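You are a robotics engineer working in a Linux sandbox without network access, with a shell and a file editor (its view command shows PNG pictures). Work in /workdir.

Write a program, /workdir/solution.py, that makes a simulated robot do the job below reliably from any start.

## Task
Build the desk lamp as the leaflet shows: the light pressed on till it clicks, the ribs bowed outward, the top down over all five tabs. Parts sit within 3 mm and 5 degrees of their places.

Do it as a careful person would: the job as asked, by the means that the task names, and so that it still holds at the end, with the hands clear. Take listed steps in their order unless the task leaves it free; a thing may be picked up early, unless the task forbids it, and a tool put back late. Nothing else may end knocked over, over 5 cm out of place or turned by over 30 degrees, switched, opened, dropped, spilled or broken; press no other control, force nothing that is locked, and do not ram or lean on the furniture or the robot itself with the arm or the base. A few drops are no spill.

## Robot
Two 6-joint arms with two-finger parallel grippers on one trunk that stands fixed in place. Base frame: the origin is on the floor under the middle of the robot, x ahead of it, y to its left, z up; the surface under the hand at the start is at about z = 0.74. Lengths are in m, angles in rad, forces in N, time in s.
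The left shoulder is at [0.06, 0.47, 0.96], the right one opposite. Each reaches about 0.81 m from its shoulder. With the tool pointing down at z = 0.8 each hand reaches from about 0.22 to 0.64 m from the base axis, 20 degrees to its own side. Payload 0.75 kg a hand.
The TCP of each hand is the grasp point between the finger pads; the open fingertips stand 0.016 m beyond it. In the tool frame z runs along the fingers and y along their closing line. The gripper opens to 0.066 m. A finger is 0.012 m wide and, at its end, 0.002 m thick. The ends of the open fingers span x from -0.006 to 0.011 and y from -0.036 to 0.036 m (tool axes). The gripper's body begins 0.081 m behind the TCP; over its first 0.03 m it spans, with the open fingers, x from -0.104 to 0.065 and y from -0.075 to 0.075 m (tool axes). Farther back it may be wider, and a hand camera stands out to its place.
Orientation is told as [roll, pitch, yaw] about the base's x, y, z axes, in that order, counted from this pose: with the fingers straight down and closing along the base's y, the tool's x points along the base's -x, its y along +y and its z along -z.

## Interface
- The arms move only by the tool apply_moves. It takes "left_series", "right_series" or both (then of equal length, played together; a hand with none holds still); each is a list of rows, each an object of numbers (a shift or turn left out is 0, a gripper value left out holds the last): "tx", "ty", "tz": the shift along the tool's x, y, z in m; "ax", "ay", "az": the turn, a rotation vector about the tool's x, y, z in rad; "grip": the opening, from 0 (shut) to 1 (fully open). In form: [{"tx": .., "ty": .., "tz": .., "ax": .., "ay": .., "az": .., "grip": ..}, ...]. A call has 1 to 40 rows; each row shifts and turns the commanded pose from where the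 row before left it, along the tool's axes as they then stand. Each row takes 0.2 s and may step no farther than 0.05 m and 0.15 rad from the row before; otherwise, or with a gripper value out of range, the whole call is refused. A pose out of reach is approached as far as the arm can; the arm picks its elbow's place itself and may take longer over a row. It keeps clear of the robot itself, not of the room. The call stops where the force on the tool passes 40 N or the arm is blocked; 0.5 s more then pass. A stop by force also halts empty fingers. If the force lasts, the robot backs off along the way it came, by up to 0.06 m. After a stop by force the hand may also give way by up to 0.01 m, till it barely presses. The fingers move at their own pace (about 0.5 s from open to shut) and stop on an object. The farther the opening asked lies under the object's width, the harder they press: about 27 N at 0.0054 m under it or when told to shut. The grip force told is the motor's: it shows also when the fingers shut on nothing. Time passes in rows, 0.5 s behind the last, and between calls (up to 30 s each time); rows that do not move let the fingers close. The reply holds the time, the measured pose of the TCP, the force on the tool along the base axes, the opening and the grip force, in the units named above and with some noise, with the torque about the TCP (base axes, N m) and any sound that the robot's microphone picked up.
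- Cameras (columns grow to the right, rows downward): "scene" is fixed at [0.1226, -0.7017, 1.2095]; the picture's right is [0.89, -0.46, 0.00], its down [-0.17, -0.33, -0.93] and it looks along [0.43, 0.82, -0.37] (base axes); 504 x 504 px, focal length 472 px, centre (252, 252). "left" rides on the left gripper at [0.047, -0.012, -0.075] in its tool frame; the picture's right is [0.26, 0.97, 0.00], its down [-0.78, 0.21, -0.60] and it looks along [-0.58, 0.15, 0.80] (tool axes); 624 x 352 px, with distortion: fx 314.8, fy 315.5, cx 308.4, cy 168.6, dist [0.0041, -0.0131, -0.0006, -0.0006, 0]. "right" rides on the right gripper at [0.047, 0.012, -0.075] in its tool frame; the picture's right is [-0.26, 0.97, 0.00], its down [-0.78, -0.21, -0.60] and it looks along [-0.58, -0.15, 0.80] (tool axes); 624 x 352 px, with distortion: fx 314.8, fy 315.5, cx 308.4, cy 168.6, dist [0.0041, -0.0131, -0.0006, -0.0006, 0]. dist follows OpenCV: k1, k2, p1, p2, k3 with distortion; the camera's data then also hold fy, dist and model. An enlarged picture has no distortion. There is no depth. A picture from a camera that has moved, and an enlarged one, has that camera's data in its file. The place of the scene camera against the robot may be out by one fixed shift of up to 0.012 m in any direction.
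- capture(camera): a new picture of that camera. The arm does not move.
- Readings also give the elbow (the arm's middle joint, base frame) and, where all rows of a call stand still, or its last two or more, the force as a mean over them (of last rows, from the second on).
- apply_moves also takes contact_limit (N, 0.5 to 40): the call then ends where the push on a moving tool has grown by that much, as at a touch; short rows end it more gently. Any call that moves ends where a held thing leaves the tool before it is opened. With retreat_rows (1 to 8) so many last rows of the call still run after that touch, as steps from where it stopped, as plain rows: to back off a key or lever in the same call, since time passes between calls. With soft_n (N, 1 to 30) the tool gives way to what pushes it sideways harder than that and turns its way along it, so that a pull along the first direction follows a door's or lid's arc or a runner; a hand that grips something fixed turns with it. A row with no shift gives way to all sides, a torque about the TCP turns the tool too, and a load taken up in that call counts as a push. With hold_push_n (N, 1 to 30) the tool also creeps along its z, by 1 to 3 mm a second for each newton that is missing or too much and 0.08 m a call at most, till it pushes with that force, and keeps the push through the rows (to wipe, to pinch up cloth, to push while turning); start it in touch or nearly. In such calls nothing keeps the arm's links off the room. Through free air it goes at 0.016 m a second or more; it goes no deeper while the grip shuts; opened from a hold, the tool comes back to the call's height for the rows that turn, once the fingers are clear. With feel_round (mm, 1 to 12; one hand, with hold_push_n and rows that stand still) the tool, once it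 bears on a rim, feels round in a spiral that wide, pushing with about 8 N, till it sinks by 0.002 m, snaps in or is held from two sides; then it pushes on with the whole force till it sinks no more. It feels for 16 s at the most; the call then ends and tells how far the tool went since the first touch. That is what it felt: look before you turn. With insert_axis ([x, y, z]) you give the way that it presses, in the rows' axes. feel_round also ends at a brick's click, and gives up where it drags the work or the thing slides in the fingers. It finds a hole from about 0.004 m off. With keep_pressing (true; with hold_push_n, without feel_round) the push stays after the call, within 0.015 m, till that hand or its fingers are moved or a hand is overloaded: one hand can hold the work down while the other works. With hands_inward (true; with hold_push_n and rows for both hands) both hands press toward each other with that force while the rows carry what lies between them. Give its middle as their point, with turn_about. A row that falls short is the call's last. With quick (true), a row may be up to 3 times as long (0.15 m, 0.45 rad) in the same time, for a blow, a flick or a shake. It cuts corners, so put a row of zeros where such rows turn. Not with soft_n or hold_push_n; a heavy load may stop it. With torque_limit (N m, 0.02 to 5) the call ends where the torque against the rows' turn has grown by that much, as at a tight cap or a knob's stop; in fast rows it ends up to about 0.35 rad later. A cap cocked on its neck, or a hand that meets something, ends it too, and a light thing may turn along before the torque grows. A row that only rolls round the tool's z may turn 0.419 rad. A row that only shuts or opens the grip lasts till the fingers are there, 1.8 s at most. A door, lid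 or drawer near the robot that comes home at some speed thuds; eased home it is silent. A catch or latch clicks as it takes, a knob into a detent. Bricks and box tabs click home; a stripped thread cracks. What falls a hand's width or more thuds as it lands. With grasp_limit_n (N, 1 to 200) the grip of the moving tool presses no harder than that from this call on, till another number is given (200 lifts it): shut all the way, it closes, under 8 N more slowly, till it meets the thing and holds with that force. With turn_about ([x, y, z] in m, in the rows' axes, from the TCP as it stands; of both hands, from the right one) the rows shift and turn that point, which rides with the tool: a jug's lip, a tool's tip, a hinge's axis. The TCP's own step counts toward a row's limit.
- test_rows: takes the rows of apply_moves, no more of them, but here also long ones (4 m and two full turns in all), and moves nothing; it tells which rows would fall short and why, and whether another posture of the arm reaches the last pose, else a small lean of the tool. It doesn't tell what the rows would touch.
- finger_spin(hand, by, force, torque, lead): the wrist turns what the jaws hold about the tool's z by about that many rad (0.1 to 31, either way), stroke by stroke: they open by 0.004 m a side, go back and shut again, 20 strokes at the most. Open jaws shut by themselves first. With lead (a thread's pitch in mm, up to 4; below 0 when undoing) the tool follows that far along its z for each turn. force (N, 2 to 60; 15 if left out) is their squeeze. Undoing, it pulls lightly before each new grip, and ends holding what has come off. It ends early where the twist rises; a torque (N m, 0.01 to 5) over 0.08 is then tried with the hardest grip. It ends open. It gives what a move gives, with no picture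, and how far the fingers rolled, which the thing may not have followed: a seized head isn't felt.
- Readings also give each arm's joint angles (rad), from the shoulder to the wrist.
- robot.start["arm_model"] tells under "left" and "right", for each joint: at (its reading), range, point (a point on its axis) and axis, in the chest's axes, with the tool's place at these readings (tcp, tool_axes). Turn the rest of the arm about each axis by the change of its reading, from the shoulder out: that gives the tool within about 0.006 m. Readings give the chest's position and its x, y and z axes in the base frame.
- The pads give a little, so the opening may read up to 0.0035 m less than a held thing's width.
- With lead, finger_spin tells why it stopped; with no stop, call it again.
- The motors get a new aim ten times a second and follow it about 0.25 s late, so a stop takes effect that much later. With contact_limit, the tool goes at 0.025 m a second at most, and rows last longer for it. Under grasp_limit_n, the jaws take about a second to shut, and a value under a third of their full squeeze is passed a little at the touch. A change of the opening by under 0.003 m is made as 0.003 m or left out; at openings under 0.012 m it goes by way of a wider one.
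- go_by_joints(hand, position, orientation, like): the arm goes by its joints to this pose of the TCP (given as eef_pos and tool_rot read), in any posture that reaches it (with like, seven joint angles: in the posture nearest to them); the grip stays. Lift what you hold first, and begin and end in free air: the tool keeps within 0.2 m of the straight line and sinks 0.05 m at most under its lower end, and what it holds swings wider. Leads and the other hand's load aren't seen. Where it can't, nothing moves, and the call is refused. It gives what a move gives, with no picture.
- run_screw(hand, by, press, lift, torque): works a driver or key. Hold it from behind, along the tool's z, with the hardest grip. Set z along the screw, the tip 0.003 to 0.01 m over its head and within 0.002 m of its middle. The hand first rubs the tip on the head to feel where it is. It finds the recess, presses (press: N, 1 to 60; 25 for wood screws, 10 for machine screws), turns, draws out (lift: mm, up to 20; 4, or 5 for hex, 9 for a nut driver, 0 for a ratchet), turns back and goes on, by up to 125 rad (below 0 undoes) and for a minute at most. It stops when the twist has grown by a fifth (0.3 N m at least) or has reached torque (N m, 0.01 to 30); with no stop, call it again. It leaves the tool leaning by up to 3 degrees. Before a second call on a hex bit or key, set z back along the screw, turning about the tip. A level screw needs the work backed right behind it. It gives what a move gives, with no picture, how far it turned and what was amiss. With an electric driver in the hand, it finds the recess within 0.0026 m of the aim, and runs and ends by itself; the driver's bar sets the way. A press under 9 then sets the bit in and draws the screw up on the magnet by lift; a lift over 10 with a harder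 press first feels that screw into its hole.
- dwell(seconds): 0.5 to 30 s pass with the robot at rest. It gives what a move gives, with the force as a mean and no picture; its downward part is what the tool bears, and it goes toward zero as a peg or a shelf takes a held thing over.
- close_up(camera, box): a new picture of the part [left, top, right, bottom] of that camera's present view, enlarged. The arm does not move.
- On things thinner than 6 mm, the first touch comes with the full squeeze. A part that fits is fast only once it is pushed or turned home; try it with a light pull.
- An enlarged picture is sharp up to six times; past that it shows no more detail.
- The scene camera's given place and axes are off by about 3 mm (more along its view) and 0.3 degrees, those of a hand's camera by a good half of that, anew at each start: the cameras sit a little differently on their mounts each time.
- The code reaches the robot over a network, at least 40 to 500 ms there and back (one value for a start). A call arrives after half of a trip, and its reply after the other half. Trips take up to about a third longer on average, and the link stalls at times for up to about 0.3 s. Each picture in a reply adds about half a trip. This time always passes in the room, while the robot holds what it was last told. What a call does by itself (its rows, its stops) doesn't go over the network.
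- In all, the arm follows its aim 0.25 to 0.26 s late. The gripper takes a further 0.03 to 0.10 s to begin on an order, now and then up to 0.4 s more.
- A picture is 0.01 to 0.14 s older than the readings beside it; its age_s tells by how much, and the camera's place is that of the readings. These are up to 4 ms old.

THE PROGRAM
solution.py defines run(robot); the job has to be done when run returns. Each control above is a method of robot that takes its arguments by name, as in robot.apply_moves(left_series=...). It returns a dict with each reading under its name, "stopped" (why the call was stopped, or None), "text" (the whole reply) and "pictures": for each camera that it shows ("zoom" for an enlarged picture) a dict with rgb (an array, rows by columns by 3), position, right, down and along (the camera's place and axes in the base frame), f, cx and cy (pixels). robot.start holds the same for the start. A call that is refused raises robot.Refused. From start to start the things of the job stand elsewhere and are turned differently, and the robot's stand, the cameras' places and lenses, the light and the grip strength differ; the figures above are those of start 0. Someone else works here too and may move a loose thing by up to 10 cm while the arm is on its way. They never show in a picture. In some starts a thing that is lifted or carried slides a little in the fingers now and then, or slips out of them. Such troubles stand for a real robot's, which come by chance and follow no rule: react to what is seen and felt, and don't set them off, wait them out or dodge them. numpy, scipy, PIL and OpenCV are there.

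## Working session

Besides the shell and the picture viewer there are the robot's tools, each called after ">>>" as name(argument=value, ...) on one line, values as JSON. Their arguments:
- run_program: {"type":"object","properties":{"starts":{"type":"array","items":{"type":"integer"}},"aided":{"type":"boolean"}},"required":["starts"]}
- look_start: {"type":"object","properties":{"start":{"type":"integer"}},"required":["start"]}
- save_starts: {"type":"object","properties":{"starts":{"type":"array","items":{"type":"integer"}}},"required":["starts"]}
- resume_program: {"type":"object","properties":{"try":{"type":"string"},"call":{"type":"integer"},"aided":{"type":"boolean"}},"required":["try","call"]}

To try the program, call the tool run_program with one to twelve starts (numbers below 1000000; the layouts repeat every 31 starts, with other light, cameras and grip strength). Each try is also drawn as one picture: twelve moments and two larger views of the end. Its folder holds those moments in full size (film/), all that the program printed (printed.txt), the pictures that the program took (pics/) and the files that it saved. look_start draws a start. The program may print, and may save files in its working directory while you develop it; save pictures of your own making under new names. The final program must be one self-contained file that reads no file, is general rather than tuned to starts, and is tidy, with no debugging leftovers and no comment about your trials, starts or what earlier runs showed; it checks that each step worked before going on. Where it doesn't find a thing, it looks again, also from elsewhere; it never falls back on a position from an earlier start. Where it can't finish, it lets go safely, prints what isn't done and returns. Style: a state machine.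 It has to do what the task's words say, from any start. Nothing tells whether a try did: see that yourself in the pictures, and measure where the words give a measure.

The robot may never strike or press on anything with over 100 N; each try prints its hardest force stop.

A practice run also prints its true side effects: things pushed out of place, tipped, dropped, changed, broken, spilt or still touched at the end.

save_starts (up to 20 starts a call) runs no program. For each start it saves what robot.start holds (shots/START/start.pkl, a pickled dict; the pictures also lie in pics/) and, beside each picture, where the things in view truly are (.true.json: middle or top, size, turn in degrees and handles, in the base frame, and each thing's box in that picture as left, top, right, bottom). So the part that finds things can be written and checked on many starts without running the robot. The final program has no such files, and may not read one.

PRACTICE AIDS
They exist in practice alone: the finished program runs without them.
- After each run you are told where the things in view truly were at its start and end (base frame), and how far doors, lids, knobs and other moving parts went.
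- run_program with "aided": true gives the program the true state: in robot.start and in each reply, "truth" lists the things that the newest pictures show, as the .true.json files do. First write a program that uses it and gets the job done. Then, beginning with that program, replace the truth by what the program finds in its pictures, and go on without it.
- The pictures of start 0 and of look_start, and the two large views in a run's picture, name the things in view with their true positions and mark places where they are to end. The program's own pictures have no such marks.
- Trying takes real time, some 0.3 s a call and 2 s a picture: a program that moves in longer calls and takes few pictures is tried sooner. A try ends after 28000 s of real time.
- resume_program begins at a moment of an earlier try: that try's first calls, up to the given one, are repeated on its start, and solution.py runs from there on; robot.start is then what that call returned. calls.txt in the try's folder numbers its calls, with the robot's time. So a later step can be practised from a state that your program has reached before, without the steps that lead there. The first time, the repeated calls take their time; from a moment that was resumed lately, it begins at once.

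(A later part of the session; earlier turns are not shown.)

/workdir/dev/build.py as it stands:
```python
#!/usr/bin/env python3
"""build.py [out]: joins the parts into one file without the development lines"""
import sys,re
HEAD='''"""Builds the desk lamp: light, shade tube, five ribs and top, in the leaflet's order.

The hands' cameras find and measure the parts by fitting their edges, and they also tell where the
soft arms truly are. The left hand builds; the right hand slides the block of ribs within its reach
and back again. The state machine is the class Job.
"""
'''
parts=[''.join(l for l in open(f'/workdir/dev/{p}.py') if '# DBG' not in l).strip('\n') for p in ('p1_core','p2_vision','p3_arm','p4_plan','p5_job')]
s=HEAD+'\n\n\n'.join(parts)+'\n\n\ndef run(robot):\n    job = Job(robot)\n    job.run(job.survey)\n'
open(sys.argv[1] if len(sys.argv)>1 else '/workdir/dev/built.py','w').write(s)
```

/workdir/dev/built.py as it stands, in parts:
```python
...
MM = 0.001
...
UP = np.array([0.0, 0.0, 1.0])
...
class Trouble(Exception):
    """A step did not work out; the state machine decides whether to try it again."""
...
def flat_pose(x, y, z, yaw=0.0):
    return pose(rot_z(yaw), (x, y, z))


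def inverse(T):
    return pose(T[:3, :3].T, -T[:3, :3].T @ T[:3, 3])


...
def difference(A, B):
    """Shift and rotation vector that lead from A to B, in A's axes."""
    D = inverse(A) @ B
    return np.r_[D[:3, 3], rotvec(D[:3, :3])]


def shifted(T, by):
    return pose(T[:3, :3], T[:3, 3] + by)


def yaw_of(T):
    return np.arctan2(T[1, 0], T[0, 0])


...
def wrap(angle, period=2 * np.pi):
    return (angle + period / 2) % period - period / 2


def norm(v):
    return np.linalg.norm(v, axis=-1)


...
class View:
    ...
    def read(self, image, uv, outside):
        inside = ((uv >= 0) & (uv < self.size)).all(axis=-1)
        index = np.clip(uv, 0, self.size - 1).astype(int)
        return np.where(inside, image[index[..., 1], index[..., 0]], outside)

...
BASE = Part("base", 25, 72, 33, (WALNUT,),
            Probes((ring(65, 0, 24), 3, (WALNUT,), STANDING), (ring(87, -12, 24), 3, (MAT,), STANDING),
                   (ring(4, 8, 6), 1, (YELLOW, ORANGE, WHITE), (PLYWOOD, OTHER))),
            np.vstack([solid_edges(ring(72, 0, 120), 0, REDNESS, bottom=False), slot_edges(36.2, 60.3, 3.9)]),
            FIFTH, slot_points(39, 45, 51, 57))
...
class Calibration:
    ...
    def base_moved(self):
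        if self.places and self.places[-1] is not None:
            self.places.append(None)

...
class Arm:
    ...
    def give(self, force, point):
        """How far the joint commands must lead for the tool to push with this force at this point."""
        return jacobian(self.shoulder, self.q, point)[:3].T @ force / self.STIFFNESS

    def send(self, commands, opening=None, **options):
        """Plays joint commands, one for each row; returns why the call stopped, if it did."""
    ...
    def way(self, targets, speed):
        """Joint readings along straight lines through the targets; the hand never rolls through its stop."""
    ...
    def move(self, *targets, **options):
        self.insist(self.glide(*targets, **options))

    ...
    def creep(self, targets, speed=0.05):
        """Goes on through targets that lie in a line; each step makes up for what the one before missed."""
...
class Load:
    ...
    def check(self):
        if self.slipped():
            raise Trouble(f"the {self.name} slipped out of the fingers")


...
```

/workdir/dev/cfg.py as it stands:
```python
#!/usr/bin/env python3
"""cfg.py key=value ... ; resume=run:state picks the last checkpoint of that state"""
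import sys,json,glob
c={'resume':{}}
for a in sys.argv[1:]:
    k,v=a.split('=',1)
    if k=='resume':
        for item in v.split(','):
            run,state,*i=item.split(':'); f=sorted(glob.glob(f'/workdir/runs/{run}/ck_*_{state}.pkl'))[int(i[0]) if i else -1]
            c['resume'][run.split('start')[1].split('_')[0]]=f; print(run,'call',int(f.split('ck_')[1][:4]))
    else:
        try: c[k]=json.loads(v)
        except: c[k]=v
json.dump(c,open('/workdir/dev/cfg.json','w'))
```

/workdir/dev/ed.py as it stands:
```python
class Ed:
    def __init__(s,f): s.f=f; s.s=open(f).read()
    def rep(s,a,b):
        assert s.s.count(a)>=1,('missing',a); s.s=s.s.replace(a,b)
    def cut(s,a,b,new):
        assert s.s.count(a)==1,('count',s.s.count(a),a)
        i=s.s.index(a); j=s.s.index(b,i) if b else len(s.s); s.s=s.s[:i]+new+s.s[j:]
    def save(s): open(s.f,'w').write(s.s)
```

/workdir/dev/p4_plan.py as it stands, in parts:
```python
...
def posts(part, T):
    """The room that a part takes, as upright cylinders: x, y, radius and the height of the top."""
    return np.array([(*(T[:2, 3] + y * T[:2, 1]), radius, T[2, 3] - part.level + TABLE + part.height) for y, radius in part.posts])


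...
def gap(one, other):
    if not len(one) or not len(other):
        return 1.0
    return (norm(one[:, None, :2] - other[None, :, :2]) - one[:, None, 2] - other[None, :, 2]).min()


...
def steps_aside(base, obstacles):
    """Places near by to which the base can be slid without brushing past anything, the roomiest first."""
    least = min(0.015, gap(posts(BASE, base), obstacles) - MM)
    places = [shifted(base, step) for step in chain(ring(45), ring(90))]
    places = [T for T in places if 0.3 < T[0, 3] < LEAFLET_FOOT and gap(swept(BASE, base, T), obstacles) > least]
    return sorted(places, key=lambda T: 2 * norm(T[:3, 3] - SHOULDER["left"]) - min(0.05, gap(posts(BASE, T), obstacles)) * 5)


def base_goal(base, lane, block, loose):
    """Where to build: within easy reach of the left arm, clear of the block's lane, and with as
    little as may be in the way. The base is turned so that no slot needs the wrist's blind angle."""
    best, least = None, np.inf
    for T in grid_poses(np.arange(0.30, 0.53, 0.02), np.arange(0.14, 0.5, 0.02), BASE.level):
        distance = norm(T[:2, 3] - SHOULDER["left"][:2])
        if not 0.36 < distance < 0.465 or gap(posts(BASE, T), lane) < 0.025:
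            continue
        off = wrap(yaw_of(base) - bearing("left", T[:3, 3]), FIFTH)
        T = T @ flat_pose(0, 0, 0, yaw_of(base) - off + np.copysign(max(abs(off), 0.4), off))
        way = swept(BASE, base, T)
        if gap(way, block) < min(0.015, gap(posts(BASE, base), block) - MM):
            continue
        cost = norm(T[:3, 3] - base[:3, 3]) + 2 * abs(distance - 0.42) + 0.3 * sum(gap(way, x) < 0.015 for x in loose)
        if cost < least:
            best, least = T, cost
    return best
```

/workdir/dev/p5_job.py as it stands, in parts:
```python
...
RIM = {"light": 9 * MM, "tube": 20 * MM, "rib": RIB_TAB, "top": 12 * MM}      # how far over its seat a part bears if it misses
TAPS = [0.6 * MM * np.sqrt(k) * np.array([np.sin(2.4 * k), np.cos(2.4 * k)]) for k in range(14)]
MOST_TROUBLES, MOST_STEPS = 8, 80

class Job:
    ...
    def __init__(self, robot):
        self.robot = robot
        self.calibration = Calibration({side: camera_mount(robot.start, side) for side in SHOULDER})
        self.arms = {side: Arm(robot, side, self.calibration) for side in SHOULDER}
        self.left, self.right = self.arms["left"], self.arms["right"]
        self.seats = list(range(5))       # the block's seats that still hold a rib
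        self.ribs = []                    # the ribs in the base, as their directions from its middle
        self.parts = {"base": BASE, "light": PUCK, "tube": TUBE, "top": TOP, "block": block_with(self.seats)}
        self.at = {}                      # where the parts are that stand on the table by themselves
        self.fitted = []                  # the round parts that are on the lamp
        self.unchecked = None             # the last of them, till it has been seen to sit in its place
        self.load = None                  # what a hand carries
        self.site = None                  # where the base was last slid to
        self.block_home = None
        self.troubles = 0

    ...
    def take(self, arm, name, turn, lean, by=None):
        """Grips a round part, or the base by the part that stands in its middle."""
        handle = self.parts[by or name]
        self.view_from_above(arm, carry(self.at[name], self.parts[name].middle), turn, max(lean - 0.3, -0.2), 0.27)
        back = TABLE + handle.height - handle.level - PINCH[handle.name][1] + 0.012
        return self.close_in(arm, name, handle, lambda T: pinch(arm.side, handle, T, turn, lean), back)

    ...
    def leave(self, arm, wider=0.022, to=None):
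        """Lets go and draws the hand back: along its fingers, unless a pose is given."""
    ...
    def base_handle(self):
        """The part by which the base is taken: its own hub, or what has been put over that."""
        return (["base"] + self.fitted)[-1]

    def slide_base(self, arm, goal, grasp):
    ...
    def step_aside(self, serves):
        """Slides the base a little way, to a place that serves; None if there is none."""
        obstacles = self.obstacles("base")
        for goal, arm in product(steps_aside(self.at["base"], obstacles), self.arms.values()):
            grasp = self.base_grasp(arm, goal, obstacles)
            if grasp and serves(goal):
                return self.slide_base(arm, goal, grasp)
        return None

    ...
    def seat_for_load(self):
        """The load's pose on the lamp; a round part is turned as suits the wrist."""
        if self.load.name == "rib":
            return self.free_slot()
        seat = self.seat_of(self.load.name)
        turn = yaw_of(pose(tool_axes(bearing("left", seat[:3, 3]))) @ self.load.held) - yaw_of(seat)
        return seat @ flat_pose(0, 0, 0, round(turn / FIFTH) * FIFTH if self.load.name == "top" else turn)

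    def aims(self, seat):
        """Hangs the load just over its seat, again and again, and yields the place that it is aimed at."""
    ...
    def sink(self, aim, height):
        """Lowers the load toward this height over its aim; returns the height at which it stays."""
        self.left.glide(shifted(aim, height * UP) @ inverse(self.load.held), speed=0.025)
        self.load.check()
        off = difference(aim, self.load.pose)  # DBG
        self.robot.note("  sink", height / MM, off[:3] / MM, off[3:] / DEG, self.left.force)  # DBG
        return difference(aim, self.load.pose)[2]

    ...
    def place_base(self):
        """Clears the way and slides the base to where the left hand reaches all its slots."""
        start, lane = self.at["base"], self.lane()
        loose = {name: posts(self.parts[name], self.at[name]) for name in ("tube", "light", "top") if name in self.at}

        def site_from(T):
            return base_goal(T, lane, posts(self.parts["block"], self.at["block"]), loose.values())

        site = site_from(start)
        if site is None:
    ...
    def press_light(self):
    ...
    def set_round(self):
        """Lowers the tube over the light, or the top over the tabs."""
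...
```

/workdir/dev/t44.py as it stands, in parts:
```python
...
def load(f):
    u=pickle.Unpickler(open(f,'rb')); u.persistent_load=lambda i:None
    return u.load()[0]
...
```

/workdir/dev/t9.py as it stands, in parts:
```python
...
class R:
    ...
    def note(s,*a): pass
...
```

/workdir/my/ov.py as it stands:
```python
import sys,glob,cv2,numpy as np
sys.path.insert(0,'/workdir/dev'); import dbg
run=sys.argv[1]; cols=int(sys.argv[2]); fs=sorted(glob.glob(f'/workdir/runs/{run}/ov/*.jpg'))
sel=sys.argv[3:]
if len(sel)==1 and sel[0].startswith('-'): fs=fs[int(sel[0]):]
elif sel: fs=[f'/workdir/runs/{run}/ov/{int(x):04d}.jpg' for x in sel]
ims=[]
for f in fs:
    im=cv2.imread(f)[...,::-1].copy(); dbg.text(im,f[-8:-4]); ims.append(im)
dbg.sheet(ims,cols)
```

```bash
cd /workdir/dev; sed -n 1,36p harness.py | cut -c1-200; cat > t71.py <<'EOF'
from p5_job import *
import pickle,glob,sys
def job(f):
    u=pickle.Unpickler(open(f,'rb')); u.persistent_load=lambda i:None
    return u.load()[0].__dict__
for d in sorted(glob.glob('/workdir/runs/07[01]_*')+glob.glob('/workdir/runs/068_*')):
    fs=sorted(glob.glob(d+'/ck_*.pkl')); names=[f.split('/')[-1][8:-4] for f in fs]
    idx=[i for i,n in enumerate(names) if n=='study_base']
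    for i in idx[:2]:
        pb=[k for k in range(i) if names[k]=='place_base']
        nx=[k for k in range(i+1,len(fs)) if names[k]=='decide' and fs[k].split('ck_')[1][:4]!=fs[i].split('ck_')[1][:4]]
        if not pb or not nx: continue
        a,b,c=job(fs[pb[-1]])['at']['base'],job(fs[i])['at']['base'],job(fs[nx[0]])['at']['base']
        print(d[-12:], 'from',a[:2,3].round(2),'dist %.3f'%norm(a[:3,3]-b[:3,3]),'asked %.2f got %.2f'%(wrap(yaw_of(b)-yaw_of(a),FIFTH),wrap(yaw_of(c)-yaw_of(a),FIFTH)))
EOF
python3 t71.py
```

```text
"""Development-only wrapper: notes, overlays, logs and checkpoints."""
import pickle, io, os, time, traceback, numpy as np, cv2
class Dev:
    def __init__(s,robot):
        s._r=robot; s.start=robot.start; s.Refused=robot.Refused; s.log=[]; s.n=0; s.view=None; s.views=[]; s.t=robot.start.get('time_s',0)
        s.f=open('notes.txt','w'); os.makedirs('ov',exist_ok=True); s.truth=robot.start.get('truth'); s.t0=time.time(); s.tag=''
    def note(s,*a):
        def fm(x):
            if isinstance(x,np.ndarray): return '['+' '.join('%.1f'%v if abs(x).max()>=1.5 else '%.3f'%v if abs(x).max()<1.5 and len(x)<4 and False else '%.2f'%v for v in x.ravel())+']'
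            if isinstance(x,(float,np.floating)): return '%.3f'%x if abs(x)<2 else '%.1f'%x
            return str(x)
        print('%d|%.0f'%(s.n,s.t),*[fm(x) for x in a],file=s.f,flush=True)
    def flush(s):
        if s.view is not None:
            import dbg
            im=dbg.overlay(s.view); cv2.imwrite('ov/%04d.jpg'%s.view.n,im[...,::-1],[1,92]); s.view=None
    def keep(s,view,data):
        s.flush(); view.n=s.n; s.view=view
        np.save('ov/%04d.npy'%s.n,data['rgb'])
        s.views.append(dict({k:v for k,v in data.items() if k!='rgb'},n=s.n,pose=view.pose,q=view.q,side=view.side,truth=s.truth,tag=s.tag,mat=(data['rgb'][0,0]+4.0)/view.colour[0,0]-4))
    def true(s,name):
        return [t for t in (s.truth or []) if t['name']==name]
    def __getattr__(s,name):
        if name.startswith('__'): raise AttributeError(name)
        f=getattr(s._r,name)
        def call(**k):
            s.n+=1
            try: r=f(**k)
            except s.Refused as e: s.note('REFUSED',name,e); raise
            s.t=r.get('time_s',s.t)
            if r.get('truth') is not None and r.get('pictures'): s.truth=r['truth']
            s.log.append((s.n,name,k,{a:b for a,b in r.items() if a!='pictures'},s.tag))
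            extra=[l for l in r.get('text','').split('\n') if l and not l.startswith(('left_','right_','time_s','chest','left joints','right joints','The left joints','The right joints')) and 'joints 
            if extra or r.get('stopped'): s.note('  >>',r.get('stopped'),'|',' / '.join(extra)[:400])
            return r
        return call
068_start112 from [0.57 0.11] dist 0.205 asked 0.00 got -0.07
068_start113 from [0.62 0.11] dist 0.239 asked 0.14 got -0.15
068_start113 from [0.48 0.3 ] dist 0.002 asked 0.28 got 0.00
068_start114 from [ 0.49 -0.01] dist 0.241 asked 0.14 got 0.34
068_start115 from [0.42 0.07] dist 0.193 asked 0.05 got -0.14
068_start115 from [0.46 0.26] dist 0.003 asked 0.18 got 0.01
068_start116 from [0.6 0.2] dist 0.182 asked -0.10 got -0.12
068_start117 from [0.37 0.07] dist 0.181 asked 0.00 got -0.12
068_start118 from [0.36 0.07] dist 0.217 asked 0.10 got 0.03
068_start119 from [0.45 0.02] dist 0.243 asked 0.00 got -0.03
068_start120 from [0.42 0.1 ] dist 0.143 asked 0.00 got -0.08
068_start121 from [0.54 0.16] dist 0.227 asked 0.20 got 0.09
068_start122 from [0.53 0.15] dist 0.113 asked -0.00 got -0.05
068_start123 from [0.42 0.27] dist 0.039 asked 0.00 got 0.04
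071_start136 from [0.33 0.14] dist 0.208 asked 0.00 got -0.02
071_start137 from [0.49 0.07] dist 0.212 asked 0.22 got 0.14
071_start138 from [0.36 0.11] dist 0.148 asked -0.15 got -0.12
071_start139 from [0.41 0.14] dist 0.101 asked 0.00 got -0.07
071_start140 from [0.48 0.27] dist 0.025 asked 0.15 got 0.02
071_start141 from [0.42 0.15] dist 0.131 asked 0.18 got 0.12
071_start142 from [ 0.54 -0.02] dist 0.325 asked -0.18 got -0.29
071_start143 from [0.57 0.11] dist 0.207 asked 0.00 got -0.06
071_start144 from [0.62 0.11] dist 0.239 asked 0.13 got -0.14
071_start144 from [0.48 0.3 ] dist 0.004 asked 0.28 got 0.01
071_start145 from [ 0.49 -0.01] dist 0.242 asked 0.14 got 0.36
071_start146 from [0.37 0.08] dist 0.201 asked 0.07 got -0.05
071_start147 from [0.59 0.21] dist 0.167 asked -0.12 got -0.07
```

```bash
cd /workdir/dev; grep -h "TROUBLE.*base is not where\|TROUBLE.*lamp is not" ../runs/0[4-7]*/notes.txt | awk '{print $4}' | sort | uniq -c; python3 /workdir/my/ov.py 071_start138 2 123 135 147 181
```

```text
     11 place_base
      5 press_light
      1 set_rib
```

View /workdir/my/m1.png

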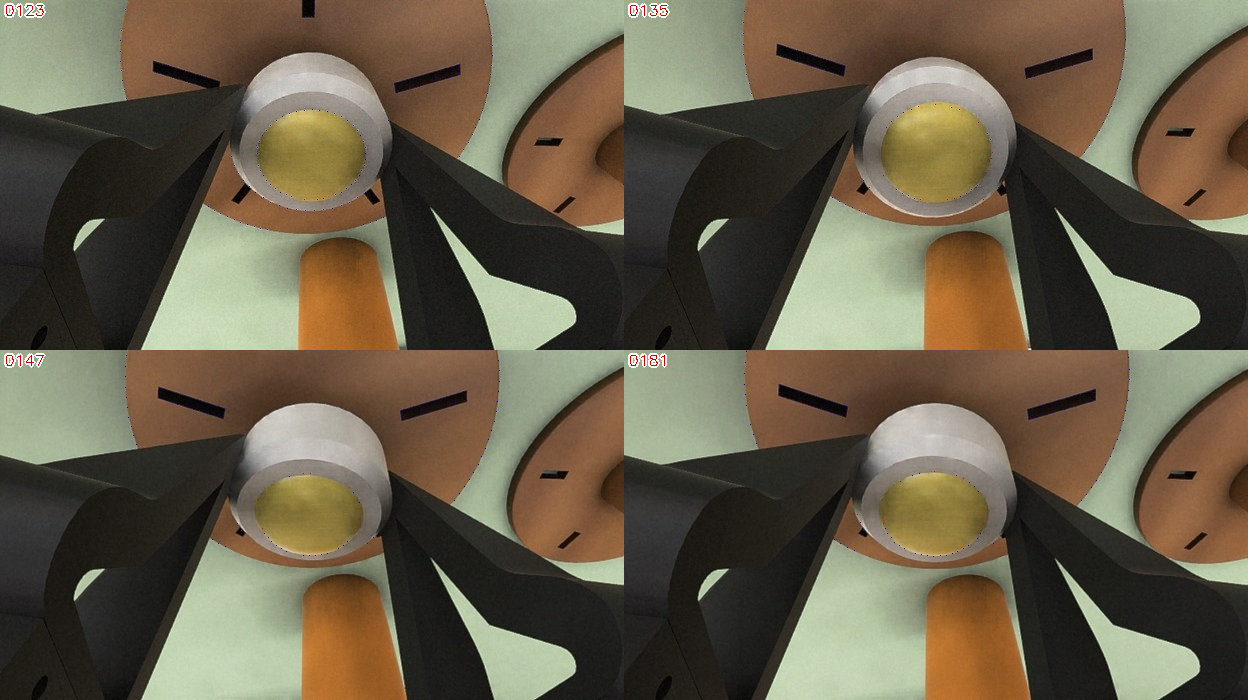

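```bash
cd /workdir/dev; grep -n "def slide_base" -A14 p5_job.py | cut -c1-150; grep -n "def press_light" -A16 p5_job.py | cut -c1-150; grep -n "base_goal" *.py | grep -v "built\|good_" | cut -c1-170; grep -n "slide_base\|def take\|def put_down" t60.py
```

```text
498:    def slide_base(self, arm, goal, grasp):
499-        start = self.take(arm, "base", *grasp, by=self.base_handle())
500-        held = inverse(arm.tool) @ start
501-        self.calibration.base_moved()
502-        arm.move(shifted(goal, 0.002 * UP) @ inverse(held), speed=0.06)
503-        self.robot.note("  slid", difference(goal, arm.tool @ held)[:3] / MM, arm.width / MM)  # DBG
504-        arm.move(shifted(arm.target, (goal - arm.tool @ held)[:3, 3] * (1, 1, 0)), speed=0.03)
505-        self.robot.note("  slid", difference(goal, arm.tool @ held)[:3] / MM, arm.width / MM)  # DBG
506-        self.at["base"] = flat_pose(*(arm.tool @ held)[:2, 3], BASE.level, yaw_of(goal))
507-        self.leave(arm)
508-        return self.decide
509-
510-    def step_aside(self, serves):
511-        """Slides the base a little way, to a place that serves; None if there is none."""
512-        obstacles = self.obstacles("base")
718:    def press_light(self):
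719-        arm = self.left
720-        for aim in self.aims(self.seat_for_load()):
721-            self.sink(aim, RIM["light"] - 6 * MM)
722-            rest = arm.aim(arm.q)
723-            for force in (8, 12, 16, 20, 23):
724-                arm.send([rest + arm.give(-force * UP, aim[:3, 3])] * 3)
725-                self.robot.note("  push", force, difference(aim, self.load.pose)[:3] / MM, arm.force)  # DBG
726-                if "snap" in arm.reply["text"] or "click" in arm.reply["text"]:
727-                    self.fitted.append("light")
728-                    self.leave(arm)
729-                    return self.decide
730-                self.load.check()
731-
732-    def set_round(self):
733-        """Lowers the tube over the light, or the top over the tabs."""
734-        name = self.load.name
e71.py:21:e.rep('''def base_goal(base,''','''def steps_aside(base, obstacles):
e71.py:29:def base_goal(base,''')
e71.py:102:            return base_goal(T, lane, posts(self.parts["block"], self.at["block"]), loose.values())
old_p4_v3.py:168:def base_goal(base, lane, block, loose):
old_p4_v4.py:198:def base_goal(base, lane, block, loose):
old_p5_v1.py:219:        self.site = base_goal(self.at["base"], self.lane, posts(block, self.at["block"]),
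old_p5_v2.py:437:        site = base_goal(start, lane, posts(self.parts["block"], self.at["block"]),
old_p5_v3.py:522:        site = base_goal(start, lane, posts(self.parts["block"], self.at["block"]),
old_p5_v4.py:617:        site = base_goal(start, lane, posts(self.parts["block"], self.at["block"]),
p4_plan.py:212:def base_goal(base, lane, block, loose):
p5_job.py:662:            return base_goal(T, lane, posts(self.parts["block"], self.at["block"]), loose.values())
t6.py:16:    B=base_goal(at['base'],lane,posts(P['block'],at['block']),[posts(P[n],at[n]) for n in ('light','tube','top')])
19:    def take(s,arm,name,turn,lean,by=None):
31:    def put_down(s,place): s.drop(place); Dry.put_down(s,place)
```

```bash
cd /workdir/dev; cat > e92.py <<'EOF'
from ed import Ed
e = Ed('p5_job.py')
e.cut('    def slide_base(self, arm, goal, grasp):', '    def step_aside(', '''    def move_base(self, arm, goal, grasp):
        """Carries the bare base just clear of the table, where it turns with the hand; with parts on it, it is slid."""
        start = self.take(arm, "base", *grasp, by=self.base_handle())
        held, lift = inverse(arm.tool) @ start, UP * (0.002 if self.fitted else 0.016)
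        self.calibration.base_moved()
        arm.move(shifted(start, lift) @ inverse(held), shifted(goal, lift) @ inverse(held), speed=0.06)
        self.robot.note("  slid", difference(goal, arm.tool @ held)[:3] / MM, arm.width / MM, grasp)  # DBG
        arm.move(shifted(goal, (goal - arm.tool @ held)[:3, 3] * (1, 1, 0)) @ inverse(held), speed=0.03)
        self.robot.note("  slid", difference(goal, arm.tool @ held)[:3] / MM, arm.width / MM)  # DBG
        self.at["base"] = flat_pose(*(arm.tool @ held)[:2, 3], BASE.level, yaw_of(goal))
        self.leave(arm)
        return self.decide

''')
e.rep('self.slide_base(', 'self.move_base(')
e.rep('"""Slides the base a little way, to a place', '"""Moves the base a little way, to a place')
e.rep('Clears the way and slides the base to where', 'Clears the way and moves the base to where')
e.rep('# where the base was last slid to', '# where the base was last moved to')
e.rep('''posts(self.parts["block"], self.at["block"]), loose.values())''', '''posts(self.parts["block"], self.at["block"]), loose.values(), not self.fitted)''')
e.cut('    def press_light(self):', '    def set_round(', '''    def press_light(self):
        """Presses the light on till it clicks. One that does not may have tilted in the fingers and is taken anew."""
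        arm, aim = self.left, next(self.aims(self.seat_for_load()))
        if self.robot.cfg.get("miss") and not self.troubles: aim = shifted(aim, (self.robot.cfg["miss"], 0, 0))  # DBG
        self.sink(aim, RIM["light"] - 6 * MM)
        rest = arm.aim(arm.q)
        for force in (8, 12, 16, 20, 23, 26):
            arm.send([rest + arm.give(-force * UP, aim[:3, 3])] * 3)
            self.robot.note("  push", force, difference(aim, self.load.pose)[:3] / MM, arm.force)  # DBG
            if "snap" in arm.reply["text"] or "click" in arm.reply["text"]:
                self.fitted.append("light")
                self.leave(arm)
                return self.decide
            self.load.check()
        raise Trouble("the light did not click")

''')
e.rep('MOST_TROUBLES, MOST_STEPS = 8, 80', 'MOST_TROUBLES, MOST_STEPS = 10, 150')
e.save()
e = Ed('p4_plan.py')
e.rep('def base_goal(base, lane, block, loose):', 'def base_goal(base, lane, block, loose, turnable):')
e.rep('''    little as may be in the way. The base is turned so that no slot needs the wrist's blind angle."""''',
      '''    little as may be in the way. No slot may need the wrist's blind angle: the base is turned for
    that, or else set where the arm faces it differently."""''')
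e.rep('''        T = T @ flat_pose(0, 0, 0, yaw_of(base) - off + np.copysign(max(abs(off), 0.4), off))
''', '''        turn = np.copysign(max(abs(off), 0.4), off) - off
        T = T @ flat_pose(0, 0, 0, yaw_of(base) + turn)
''')
e.rep('''0.3 * sum(gap(way, x) < 0.015 for x in loose)
''', '''0.3 * sum(gap(way, x) < 0.015 for x in loose)
        cost += 0.0 if turnable else 5 * abs(turn)
''')
e.rep('to which the base can be slid without', 'to which the base can be moved without')
e.save()
EOF
python3 e92.py; ./build.py; python3 lint.py; ./cfg.py stop=take_part; grep -n "slide_base" t60.py dry*.py 2>/dev/null
```

```text
137 5 1961
```

>>> run_program(starts=[144,133,134,115,130,140])

```text
start 144: the program ran to its end; ended at 207 s after 105 calls; force stops 0; side effects: none; picture: runs/072_start144/film.png
truly, at the start (base frame, m): lamp base middle [0.625, 0.103, 0.756], turned 11.0 degrees; shade tube middle [0.53, 0.429, 0.795], turned -60.0 degrees; plywood rib middle [0.409, 0.09, 0.816], turned -177.0 degrees; plywood rib middle [0.411, 0.044, 0.816], turned -177.0 degrees; plywood rib middle [0.413, -0.002, 0.816], turned -177.0 degrees; plywood rib middle [0.415, -0.048, 0.816], turned -177.0 degrees; plywood rib middle [0.417, -0.094, 0.816], turned -177.0 degrees; lamp top middle [0.384, 0.338, 0.753], turned -10.0 degrees; puck light middle [0.394, 0.224, 0.753], turned 0.0 degrees; slotted block middle [0.42, -0.002, 0.75], turned -87.0 degrees
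truly, at the end (base frame, m): lamp base middle [0.488, 0.294, 0.756], turned 25.0 degrees; shade tube middle [0.53, 0.429, 0.795], turned -60.0 degrees; plywood rib middle [0.409, 0.09, 0.816], turned -177.0 degrees; plywood rib middle [0.411, 0.044, 0.816], turned -177.0 degrees; plywood rib middle [0.413, -0.002, 0.816], turned -177.0 degrees; plywood rib middle [0.415, -0.048, 0.816], turned -177.0 degrees; plywood rib middle [0.417, -0.094, 0.816], turned -177.0 degrees; lamp top middle [0.334, 0.347, 0.753], turned -12.0 degrees; puck light middle [0.394, 0.224, 0.753], turned 0.0 degrees; leaflet middle [0.824, 0.18, 0.873], turned -90.0 degrees; slotted block middle [0.42, -0.002, 0.75], turned -87.0 degrees

start 133: the program ran to its end; ended at 178 s after 106 calls; force stops 0; side effects: none; picture: runs/072_start133/film.png
truly, at the start (base frame, m): lamp base middle [0.594, 0.043, 0.756], turned -177.0 degrees; shade tube middle [0.472, 0.28, 0.795], turned 5.0 degrees; plywood rib middle [0.555, -0.095, 0.816], turned 177.0 degrees; plywood rib middle [0.552, -0.141, 0.816], turned 177.0 degrees; plywood rib middle [0.55, -0.186, 0.816], turned 177.0 degrees; plywood rib middle [0.547, -0.232, 0.816], turned 177.0 degrees; plywood rib middle [0.545, -0.278, 0.816], turned 177.0 degrees; lamp top middle [0.504, 0.479, 0.753], turned -94.0 degrees; puck light middle [0.377, 0.031, 0.753], turned 63.0 degrees
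truly, at the end (base frame, m): lamp base middle [0.462, 0.321, 0.756], turned 178.0 degrees; shade tube middle [0.354, 0.252, 0.795], turned -6.0 degrees; plywood rib middle [0.555, -0.095, 0.816], turned 177.0 degrees; plywood rib middle [0.552, -0.141, 0.816], turned 177.0 degrees; plywood rib middle [0.55, -0.186, 0.816], turned 177.0 degrees; plywood rib middle [0.547, -0.232, 0.816], turned 177.0 degrees; plywood rib middle [0.545, -0.278, 0.816], turned 177.0 degrees; lamp top middle [0.504, 0.479, 0.753], turned -94.0 degrees; puck light middle [0.377, 0.031, 0.753], turned 63.0 degrees; leaflet middle [0.791, 0.074, 0.873], turned -92.0 degrees

start 134: the program ran to its end; ended at 159 s after 105 calls; force stops 0; side effects: none; picture: runs/072_start134/film.png
truly, at the start (base frame, m): lamp base middle [0.62, 0.093, 0.756], turned -130.0 degrees; shade tube middle [0.449, 0.012, 0.795], turned 98.0 degrees; plywood rib middle [0.509, -0.102, 0.816], turned 145.0 degrees; plywood rib middle [0.482, -0.14, 0.816], turned 145.0 degrees; plywood rib middle [0.456, -0.177, 0.816], turned 145.0 degrees; plywood rib middle [0.43, -0.215, 0.816], turned 145.0 degrees; plywood rib middle [0.403, -0.253, 0.816], turned 145.0 degrees; lamp top middle [0.422, 0.364, 0.753], turned -88.0 degrees; puck light middle [0.357, 0.179, 0.753], turned 96.0 degrees; slotted block middle [0.462, -0.181, 0.75], turned -125.0 degrees
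truly, at the end (base frame, m): lamp base middle [0.437, 0.279, 0.756], turned -131.0 degrees; shade tube middle [0.449, 0.012, 0.795], turned 98.0 degrees; plywood rib middle [0.509, -0.102, 0.816], turned 145.0 degrees; plywood rib middle [0.482, -0.14, 0.816], turned 145.0 degrees; plywood rib middle [0.456, -0.177, 0.816], turned 145.0 degrees; plywood rib middle [0.43, -0.215, 0.816], turned 145.0 degrees; plywood rib middle [0.403, -0.253, 0.816], turned 145.0 degrees; lamp top middle [0.425, 0.45, 0.753], turned -75.0 degrees; puck light middle [0.357, 0.179, 0.753], turned 96.0 degrees; slotted block middle [0.462, -0.181, 0.75], turned -125.0 degrees

start 115: the program ran to its end; ended at 159 s after 102 calls; force stops 0; side effects: none; picture: runs/072_start115/film.png
truly, at the start (base frame, m): lamp base middle [0.417, 0.066, 0.756], turned 82.0 degrees; shade tube middle [0.606, 0.067, 0.795], turned 0.0 degrees; plywood rib middle [0.455, -0.093, 0.816], turned 159.0 degrees; plywood rib middle [0.438, -0.135, 0.816], turned 159.0 degrees; plywood rib middle [0.421, -0.178, 0.816], turned 159.0 degrees; plywood rib middle [0.404, -0.221, 0.816], turned 159.0 degrees; plywood rib middle [0.387, -0.264, 0.816], turned 159.0 degrees; lamp top middle [0.353, 0.364, 0.753], turned 128.0 degrees; puck light middle [0.49, 0.194, 0.753], turned -93.0 degrees; slotted block middle [0.427, -0.181, 0.75], turned -111.0 degrees
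truly, at the end (base frame, m): lamp base middle [0.464, 0.254, 0.756], turned 83.0 degrees; shade tube middle [0.606, 0.067, 0.795], turned 0.0 degrees; plywood rib middle [0.455, -0.093, 0.816], turned 159.0 degrees; plywood rib middle [0.438, -0.135, 0.816], turned 159.0 degrees; plywood rib middle [0.421, -0.178, 0.816], turned 159.0 degrees; plywood rib middle [0.404, -0.221, 0.816], turned 159.0 degrees; plywood rib middle [0.387, -0.264, 0.816], turned 159.0 degrees; lamp top middle [0.353, 0.364, 0.753], turned 128.0 degrees; puck light middle [0.56, 0.341, 0.753], turned -74.0 degrees; leaflet middle [0.799, 0.049, 0.873], turned -85.0 degrees; slotted block middle [0.427, -0.181, 0.75], turned -111.0 degrees

start 130: the program ran to its end; ended at 130 s after 83 calls; force stops 0; side effects: none; picture: runs/072_start130/film.png
truly, at the start (base frame, m): lamp base middle [0.619, 0.098, 0.756], turned 81.0 degrees; shade tube middle [0.385, 0.279, 0.795], turned -164.0 degrees; plywood rib middle [0.42, 0.099, 0.816], turned 148.0 degrees; plywood rib middle [0.396, 0.06, 0.816], turned 148.0 degrees; plywood rib middle [0.372, 0.021, 0.816], turned 148.0 degrees; plywood rib middle [0.348, -0.018, 0.816], turned 148.0 degrees; plywood rib middle [0.323, -0.057, 0.816], turned 148.0 degrees; lamp top middle [0.591, 0.643, 0.753], turned 50.0 degrees; puck light middle [0.271, 0.311, 0.753], turned -42.0 degrees; slotted block middle [0.378, 0.018, 0.75], turned -122.0 degrees
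truly, at the end (base frame, m): lamp base middle [0.477, 0.352, 0.756], turned 98.0 degrees; shade tube middle [0.385, 0.279, 0.795], turned -164.0 degrees; plywood rib middle [0.42, 0.099, 0.816], turned 148.0 degrees; plywood rib middle [0.396, 0.06, 0.816], turned 148.0 degrees; plywood rib middle [0.372, 0.021, 0.816], turned 148.0 degrees; plywood rib middle [0.348, -0.018, 0.816], turned 148.0 degrees; plywood rib middle [0.323, -0.057, 0.816], turned 148.0 degrees; lamp top middle [0.591, 0.643, 0.753], turned 50.0 degrees; puck light middle [0.271, 0.311, 0.753], turned -42.0 degrees; leaflet middle [0.82, 0.239, 0.873], turned -89.0 degrees; slotted block middle [0.378, 0.018, 0.75], turned -122.0 degrees

start 140: the program ran to its end; ended at 183 s after 124 calls; force stops 0; side effects: none; picture: runs/072_start140/film.png
truly, at the start (base frame, m): lamp base middle [0.5, 0.259, 0.756], turned 81.0 degrees; shade tube middle [0.345, 0.315, 0.795], turned 9.0 degrees; plywood rib middle [0.465, 0.09, 0.816], turned 153.0 degrees; plywood rib middle [0.444, 0.049, 0.816], turned 153.0 degrees; plywood rib middle [0.423, 0.008, 0.816], turned 153.0 degrees; plywood rib middle [0.402, -0.033, 0.816], turned 153.0 degrees; plywood rib middle [0.381, -0.074, 0.816], turned 153.0 degrees; lamp top middle [0.39, 0.558, 0.753], turned 164.0 degrees; puck light middle [0.579, 0.116, 0.753], turned 154.0 degrees; slotted block middle [0.429, 0.005, 0.75], turned -117.0 degrees; leaflet middle [0.77, 0.234, 0.873], turned -80.0 degrees
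truly, at the end (base frame, m): lamp base middle [0.472, 0.319, 0.756], turned 85.0 degrees; shade tube middle [0.345, 0.315, 0.795], turned 9.0 degrees; plywood rib middle [0.465, 0.09, 0.816], turned 153.0 degrees; plywood rib middle [0.444, 0.049, 0.816], turned 153.0 degrees; plywood rib middle [0.423, 0.008, 0.816], turned 153.0 degrees; plywood rib middle [0.402, -0.033, 0.816], turned 153.0 degrees; plywood rib middle [0.381, -0.074, 0.816], turned 153.0 degrees; lamp top middle [0.39, 0.558, 0.753], turned 164.0 degrees; puck light middle [0.579, 0.116, 0.753], turned 154.0 degrees; leaflet middle [0.77, 0.234, 0.873], turned -80.0 degrees; slotted block middle [0.429, 0.005, 0.75], turned -117.0 degrees
place_base: the base is not where it was
```

```bash
cd /workdir/dev; sed -i "s#glob.glob('/workdir/runs/07\[01\]_\*')+glob.glob('/workdir/runs/068_\*')#glob.glob('/workdir/runs/'+sys.argv[1]+'_*')#" t71.py; python3 t71.py 072; grep -h "slid \[\|TROUBLE\|>>" ../runs/072_*/notes.txt | cut -c1-130
```

```text
072_start115 from [0.42 0.07] dist 0.196 asked 0.05 got 0.03
072_start130 from [0.62 0.11] dist 0.282 asked 0.28 got 0.29
072_start133 from [0.6  0.04] dist 0.307 asked 0.00 got -0.08
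072_start134 from [0.63 0.09] dist 0.262 asked 0.01 got -0.01
072_start140 from [0.57 0.24] dist 0.123 asked 0.08 got -0.06
072_start144 from [0.62 0.11] dist 0.235 asked 0.13 got 0.24
77|120   slid [0.6 7.3 2.4] 15.6 (0, 0.0)
78|122   slid [0.03 -1.15 0.27] 15.6
58|91   slid [-0.7 10.0 3.3] 15.5 (-0.9, 0.8)
59|94   slid [-0.5 -1.7 -2.1] 15.5
81|137   slid [-6.1 5.2 3.7] 15.6 (-0.45, 0.65)
82|139   slid [4.4 -2.8 -1.2] 15.6
80|122   slid [-0.5 8.3 4.3] 15.5 (-0.3, 0.5)
81|124   slid [-0.7 -3.7 -1.5] 15.5
52|77 !! TROUBLE place_base the base is not where it was
99|147   slid [0.8 8.6 1.5] 15.5 (-0.3, 0.0)
100|149   slid [-0.18 0.11 -0.06] 15.5
80|158   slid [2.0 9.6 1.0] 15.6 (0.3, 0.5)
81|161   slid [0.9 -6.0 -0.4] 15.6
```

```bash
cd /workdir/dev; sed -i 's/UP \* (0.002 if self.fitted else 0.016)/UP * (0.002 if self.fitted else 0.024)/' p5_job.py; ./cfg.py resume=071_start144:place_base:2 stop=set_round miss=0.0035; cat cfg.json
```

```text
071_start144 call 104
{"resume": {"144": "/workdir/runs/071_start144/ck_0104_place_base.pkl"}, "stop": "set_round", "miss": 0.0035}
```

>>> resume_program(try="071_start144", call=104)

```text
start 144: the program ran to its end; ended at 482 s after 145 calls; force stops 0; side effects: lamp shade is still touched; picture: runs/073_start144/film.png
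truly, at the start (base frame, m): lamp base middle [0.625, 0.103, 0.756], turned 11.0 degrees; shade tube middle [0.53, 0.429, 0.795], turned -60.0 degrees; plywood rib middle [0.409, 0.09, 0.816], turned -177.0 degrees; plywood rib middle [0.411, 0.044, 0.816], turned -177.0 degrees; plywood rib middle [0.413, -0.002, 0.816], turned -177.0 degrees; plywood rib middle [0.415, -0.048, 0.816], turned -177.0 degrees; plywood rib middle [0.417, -0.094, 0.816], turned -177.0 degrees; lamp top middle [0.384, 0.338, 0.753], turned -10.0 degrees; puck light middle [0.394, 0.224, 0.753], turned 0.0 degrees; slotted block middle [0.42, -0.002, 0.75], turned -87.0 degrees
truly, at the end (base frame, m): lamp base middle [0.488, 0.294, 0.756], turned 18.0 degrees; shade tube middle [0.53, 0.428, 0.796], turned -60.0 degrees; plywood rib middle [0.409, 0.09, 0.816], turned -177.0 degrees; plywood rib middle [0.411, 0.044, 0.816], turned -177.0 degrees; plywood rib middle [0.413, -0.002, 0.816], turned -177.0 degrees; plywood rib middle [0.415, -0.048, 0.816], turned -177.0 degrees; plywood rib middle [0.417, -0.094, 0.816], turned -177.0 degrees; lamp top middle [0.334, 0.348, 0.753], turned -12.0 degrees; puck light middle [0.488, 0.294, 0.778], turned 42.0 degrees; leaflet middle [0.824, 0.18, 0.873], turned -90.0 degrees
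press_light: the light did not click
```

```bash
cd /workdir/dev; d=$(ls -d ../runs/073*); cut -c1-140 $d/notes.txt | grep -v "settle\|measure\|sight\|spotted"; python3 t71.py 073
```

```text
104|205 resumed (np.float64(0.003274283137561308), '/workdir/runs/071_start144/ck_0104_place_base.pkl') /workdir/runs/073_start144
104|205 == place_base real 0
117|230   at grasp [0.97 -0.10 0.18] [0.09 0.14 0.16]
118|232   gripped base 15.6 28.1
120|236   slid [0.8 7.7 10.9] 15.6 (0, 0.0)
121|238   slid [-0.1 -3.2 0.1] 15.6
125|246 == decide real 53
125|246 == study_base real 53
145|284 == decide real 92
145|284 == take_part real 92
157|309   at grasp [1.2 1.6 1.8] [-0.25 0.40 0.01]
158|310   gripped light 47.3 28.3
159|310 == press_light real 123
159|310   bring at 0.804
162|317   base here 0.971 67 [0.2 -0.8 0.2 -0.5 0.5 -1.6]
162|317   held 0.814 57 [0.0 0.1 -3.0 4.1 7.4 0.0]
165|325   sink 3.0 [3.5 0.5 8.7] [0.09 -0.78 -0.19] [0.6 -0.8 8.7]
166|326   push 8 [3.5 0.5 8.7] [-0.3 0.5 8.6]
167|328   push 12 [3.7 0.7 8.5] [-0.4 0.3 13.8]
168|330   push 16 [4.0 0.8 8.1] [0.0 0.1 18.3]
169|331   push 20 [4.9 1.1 7.0] [1.6 -0.3 20.5]
170|332   push 23 [6.3 1.0 4.1] [3.5 -1.7 21.0]
171|334   push 26 [6.3 1.0 4.0] [3.2 -1.6 23.7]
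171|334 !! TROUBLE press_light the light did not click
171|334 == recover real 160
171|334   bring at 0.811
183|358 == survey real 187
208|409   tube True (0.9305555555555556, 134)
208|409 == decide real 256
208|409 == take_part real 256
219|428   at grasp [2.2 -0.6 1.2] [0.02 0.37 0.13]
220|430   gripped light 47.9 27.8
221|430 == press_light real 281
221|430   bring at 0.804
224|437   base here 0.986 73 [0.1 -0.4 -0.1 -0.1 1.6 -0.7]
224|437   held 0.757 53 [0.2 -0.3 -0.2 -9.2 -3.9 0.0]
228|448   sink 3.0 [-0.2 -0.5 6.6] [-0.33 -0.13 -0.25] [-1.8 -0.4 2.7]
229|449   push 8 [-0.2 -0.6 6.4] [-0.3 0.6 6.5]
230|451   push 12 [-0.1 -0.4 4.6] [0.1 0.3 11.5]
231|452   push 16 [-0.2 -0.5 3.5] [1.4 -0.8 15.7]
232|454   >> None | heard: snap
232|454   push 20 [-0.22 -0.37 0.02] [2.1 -0.9 16.2]
236|461 == decide real 328
236|461 == take_part real 328
247|479   at grasp [-0.02 0.09 0.72] [-0.03 -0.08 0.04]
248|481   gripped tube 54.7 10.1
249|481 == set_round real 352
073_start144 from [0.48 0.3 ] dist 0.002 asked 0.28 got 0.28
```

```bash
cd /workdir/dev; ./cfg.py; python3 - <<'EOF'
import glob,re,collections
taps=collections.Counter(); big=[]; states=collections.Counter(); redraw=[]; pb=[]; cs=[]; creep=[]; low=[]
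fs=sorted(sum((glob.glob(f'/workdir/runs/{r}_*/notes.txt') for r in ('053','057','058','059','068','071')),[]))
for f in fs:
    t=open(f).read(); n=f.split('/')[3]
    secs=re.split(r'\n\S+ == ',t)
    for s in secs:
        name=s.split()[0]
        if name=='set_rib':
            k=s.count('sink 10.5'); taps[k]+=1
            if k>=5: big.append((n,k))
            if s.count('stands')>1: redraw.append((n,s.count('stands')))
        if name=='set_round':
            k=s.count('sink 15.0')+s.count('sink 7.0')
            if k>1: states[k]+=1
        if name=='check_seated' and s.count('seated')>2: cs.append((n,s.count('seated')-1))
        if name in('fetch_block','return_block') and s.count('creep')>5: creep.append(n)
    if t.count('== return_block')>1 or t.count('== fetch_block')>2: pb.append((n,t.count('== fetch_block'),t.count('== return_block')))
print(len(fs),sorted(taps.items()),big); print('round retries',states); print('redraw',redraw); print('block',pb); print('seated',cs); print('creep',creep)
tr=collections.Counter(re.sub(r'row \d+','row',m)[:90] for f in fs for m in re.findall(r'TROUBLE (.*)',open(f).read()))
for k,v in tr.most_common(): print(v,k)
EOF
```

```text
72 [(1, 279), (2, 44), (3, 19), (4, 10), (5, 1), (6, 1), (9, 1)] [('057_start82', 6), ('058_start93', 5), ('068_start117', 9)]
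round retries Counter({2: 4})
redraw []
block []
seated []
creep []
10 set_round the left arm fell short: stopped in row (left hand): the held thing left the too
8 place_base there is no room for the base
6 take_part the light is not where it was
5 take_part the tube is not where it was
5 place_base the base is not where it was
3 press_light the base is not where it was
2 place_base the left arm fell short: stopped in row (left hand): the held thing left the to
2 take_part the top is not where it was
1 take_part the left arm fell short: stopped in row (left hand): the held thing left the too
1 fetch_block it found no way there; nothing moved
1 fetch_block the fingers missed the block
1 take_rib the rib is not where it was
1 take_rib the left arm fell short: stopped in row (left hand): the force on the tool passed
1 press_light the left arm fell short: stopped in row (left hand): the held thing left the t
1 place_base the tube is not where it was
```

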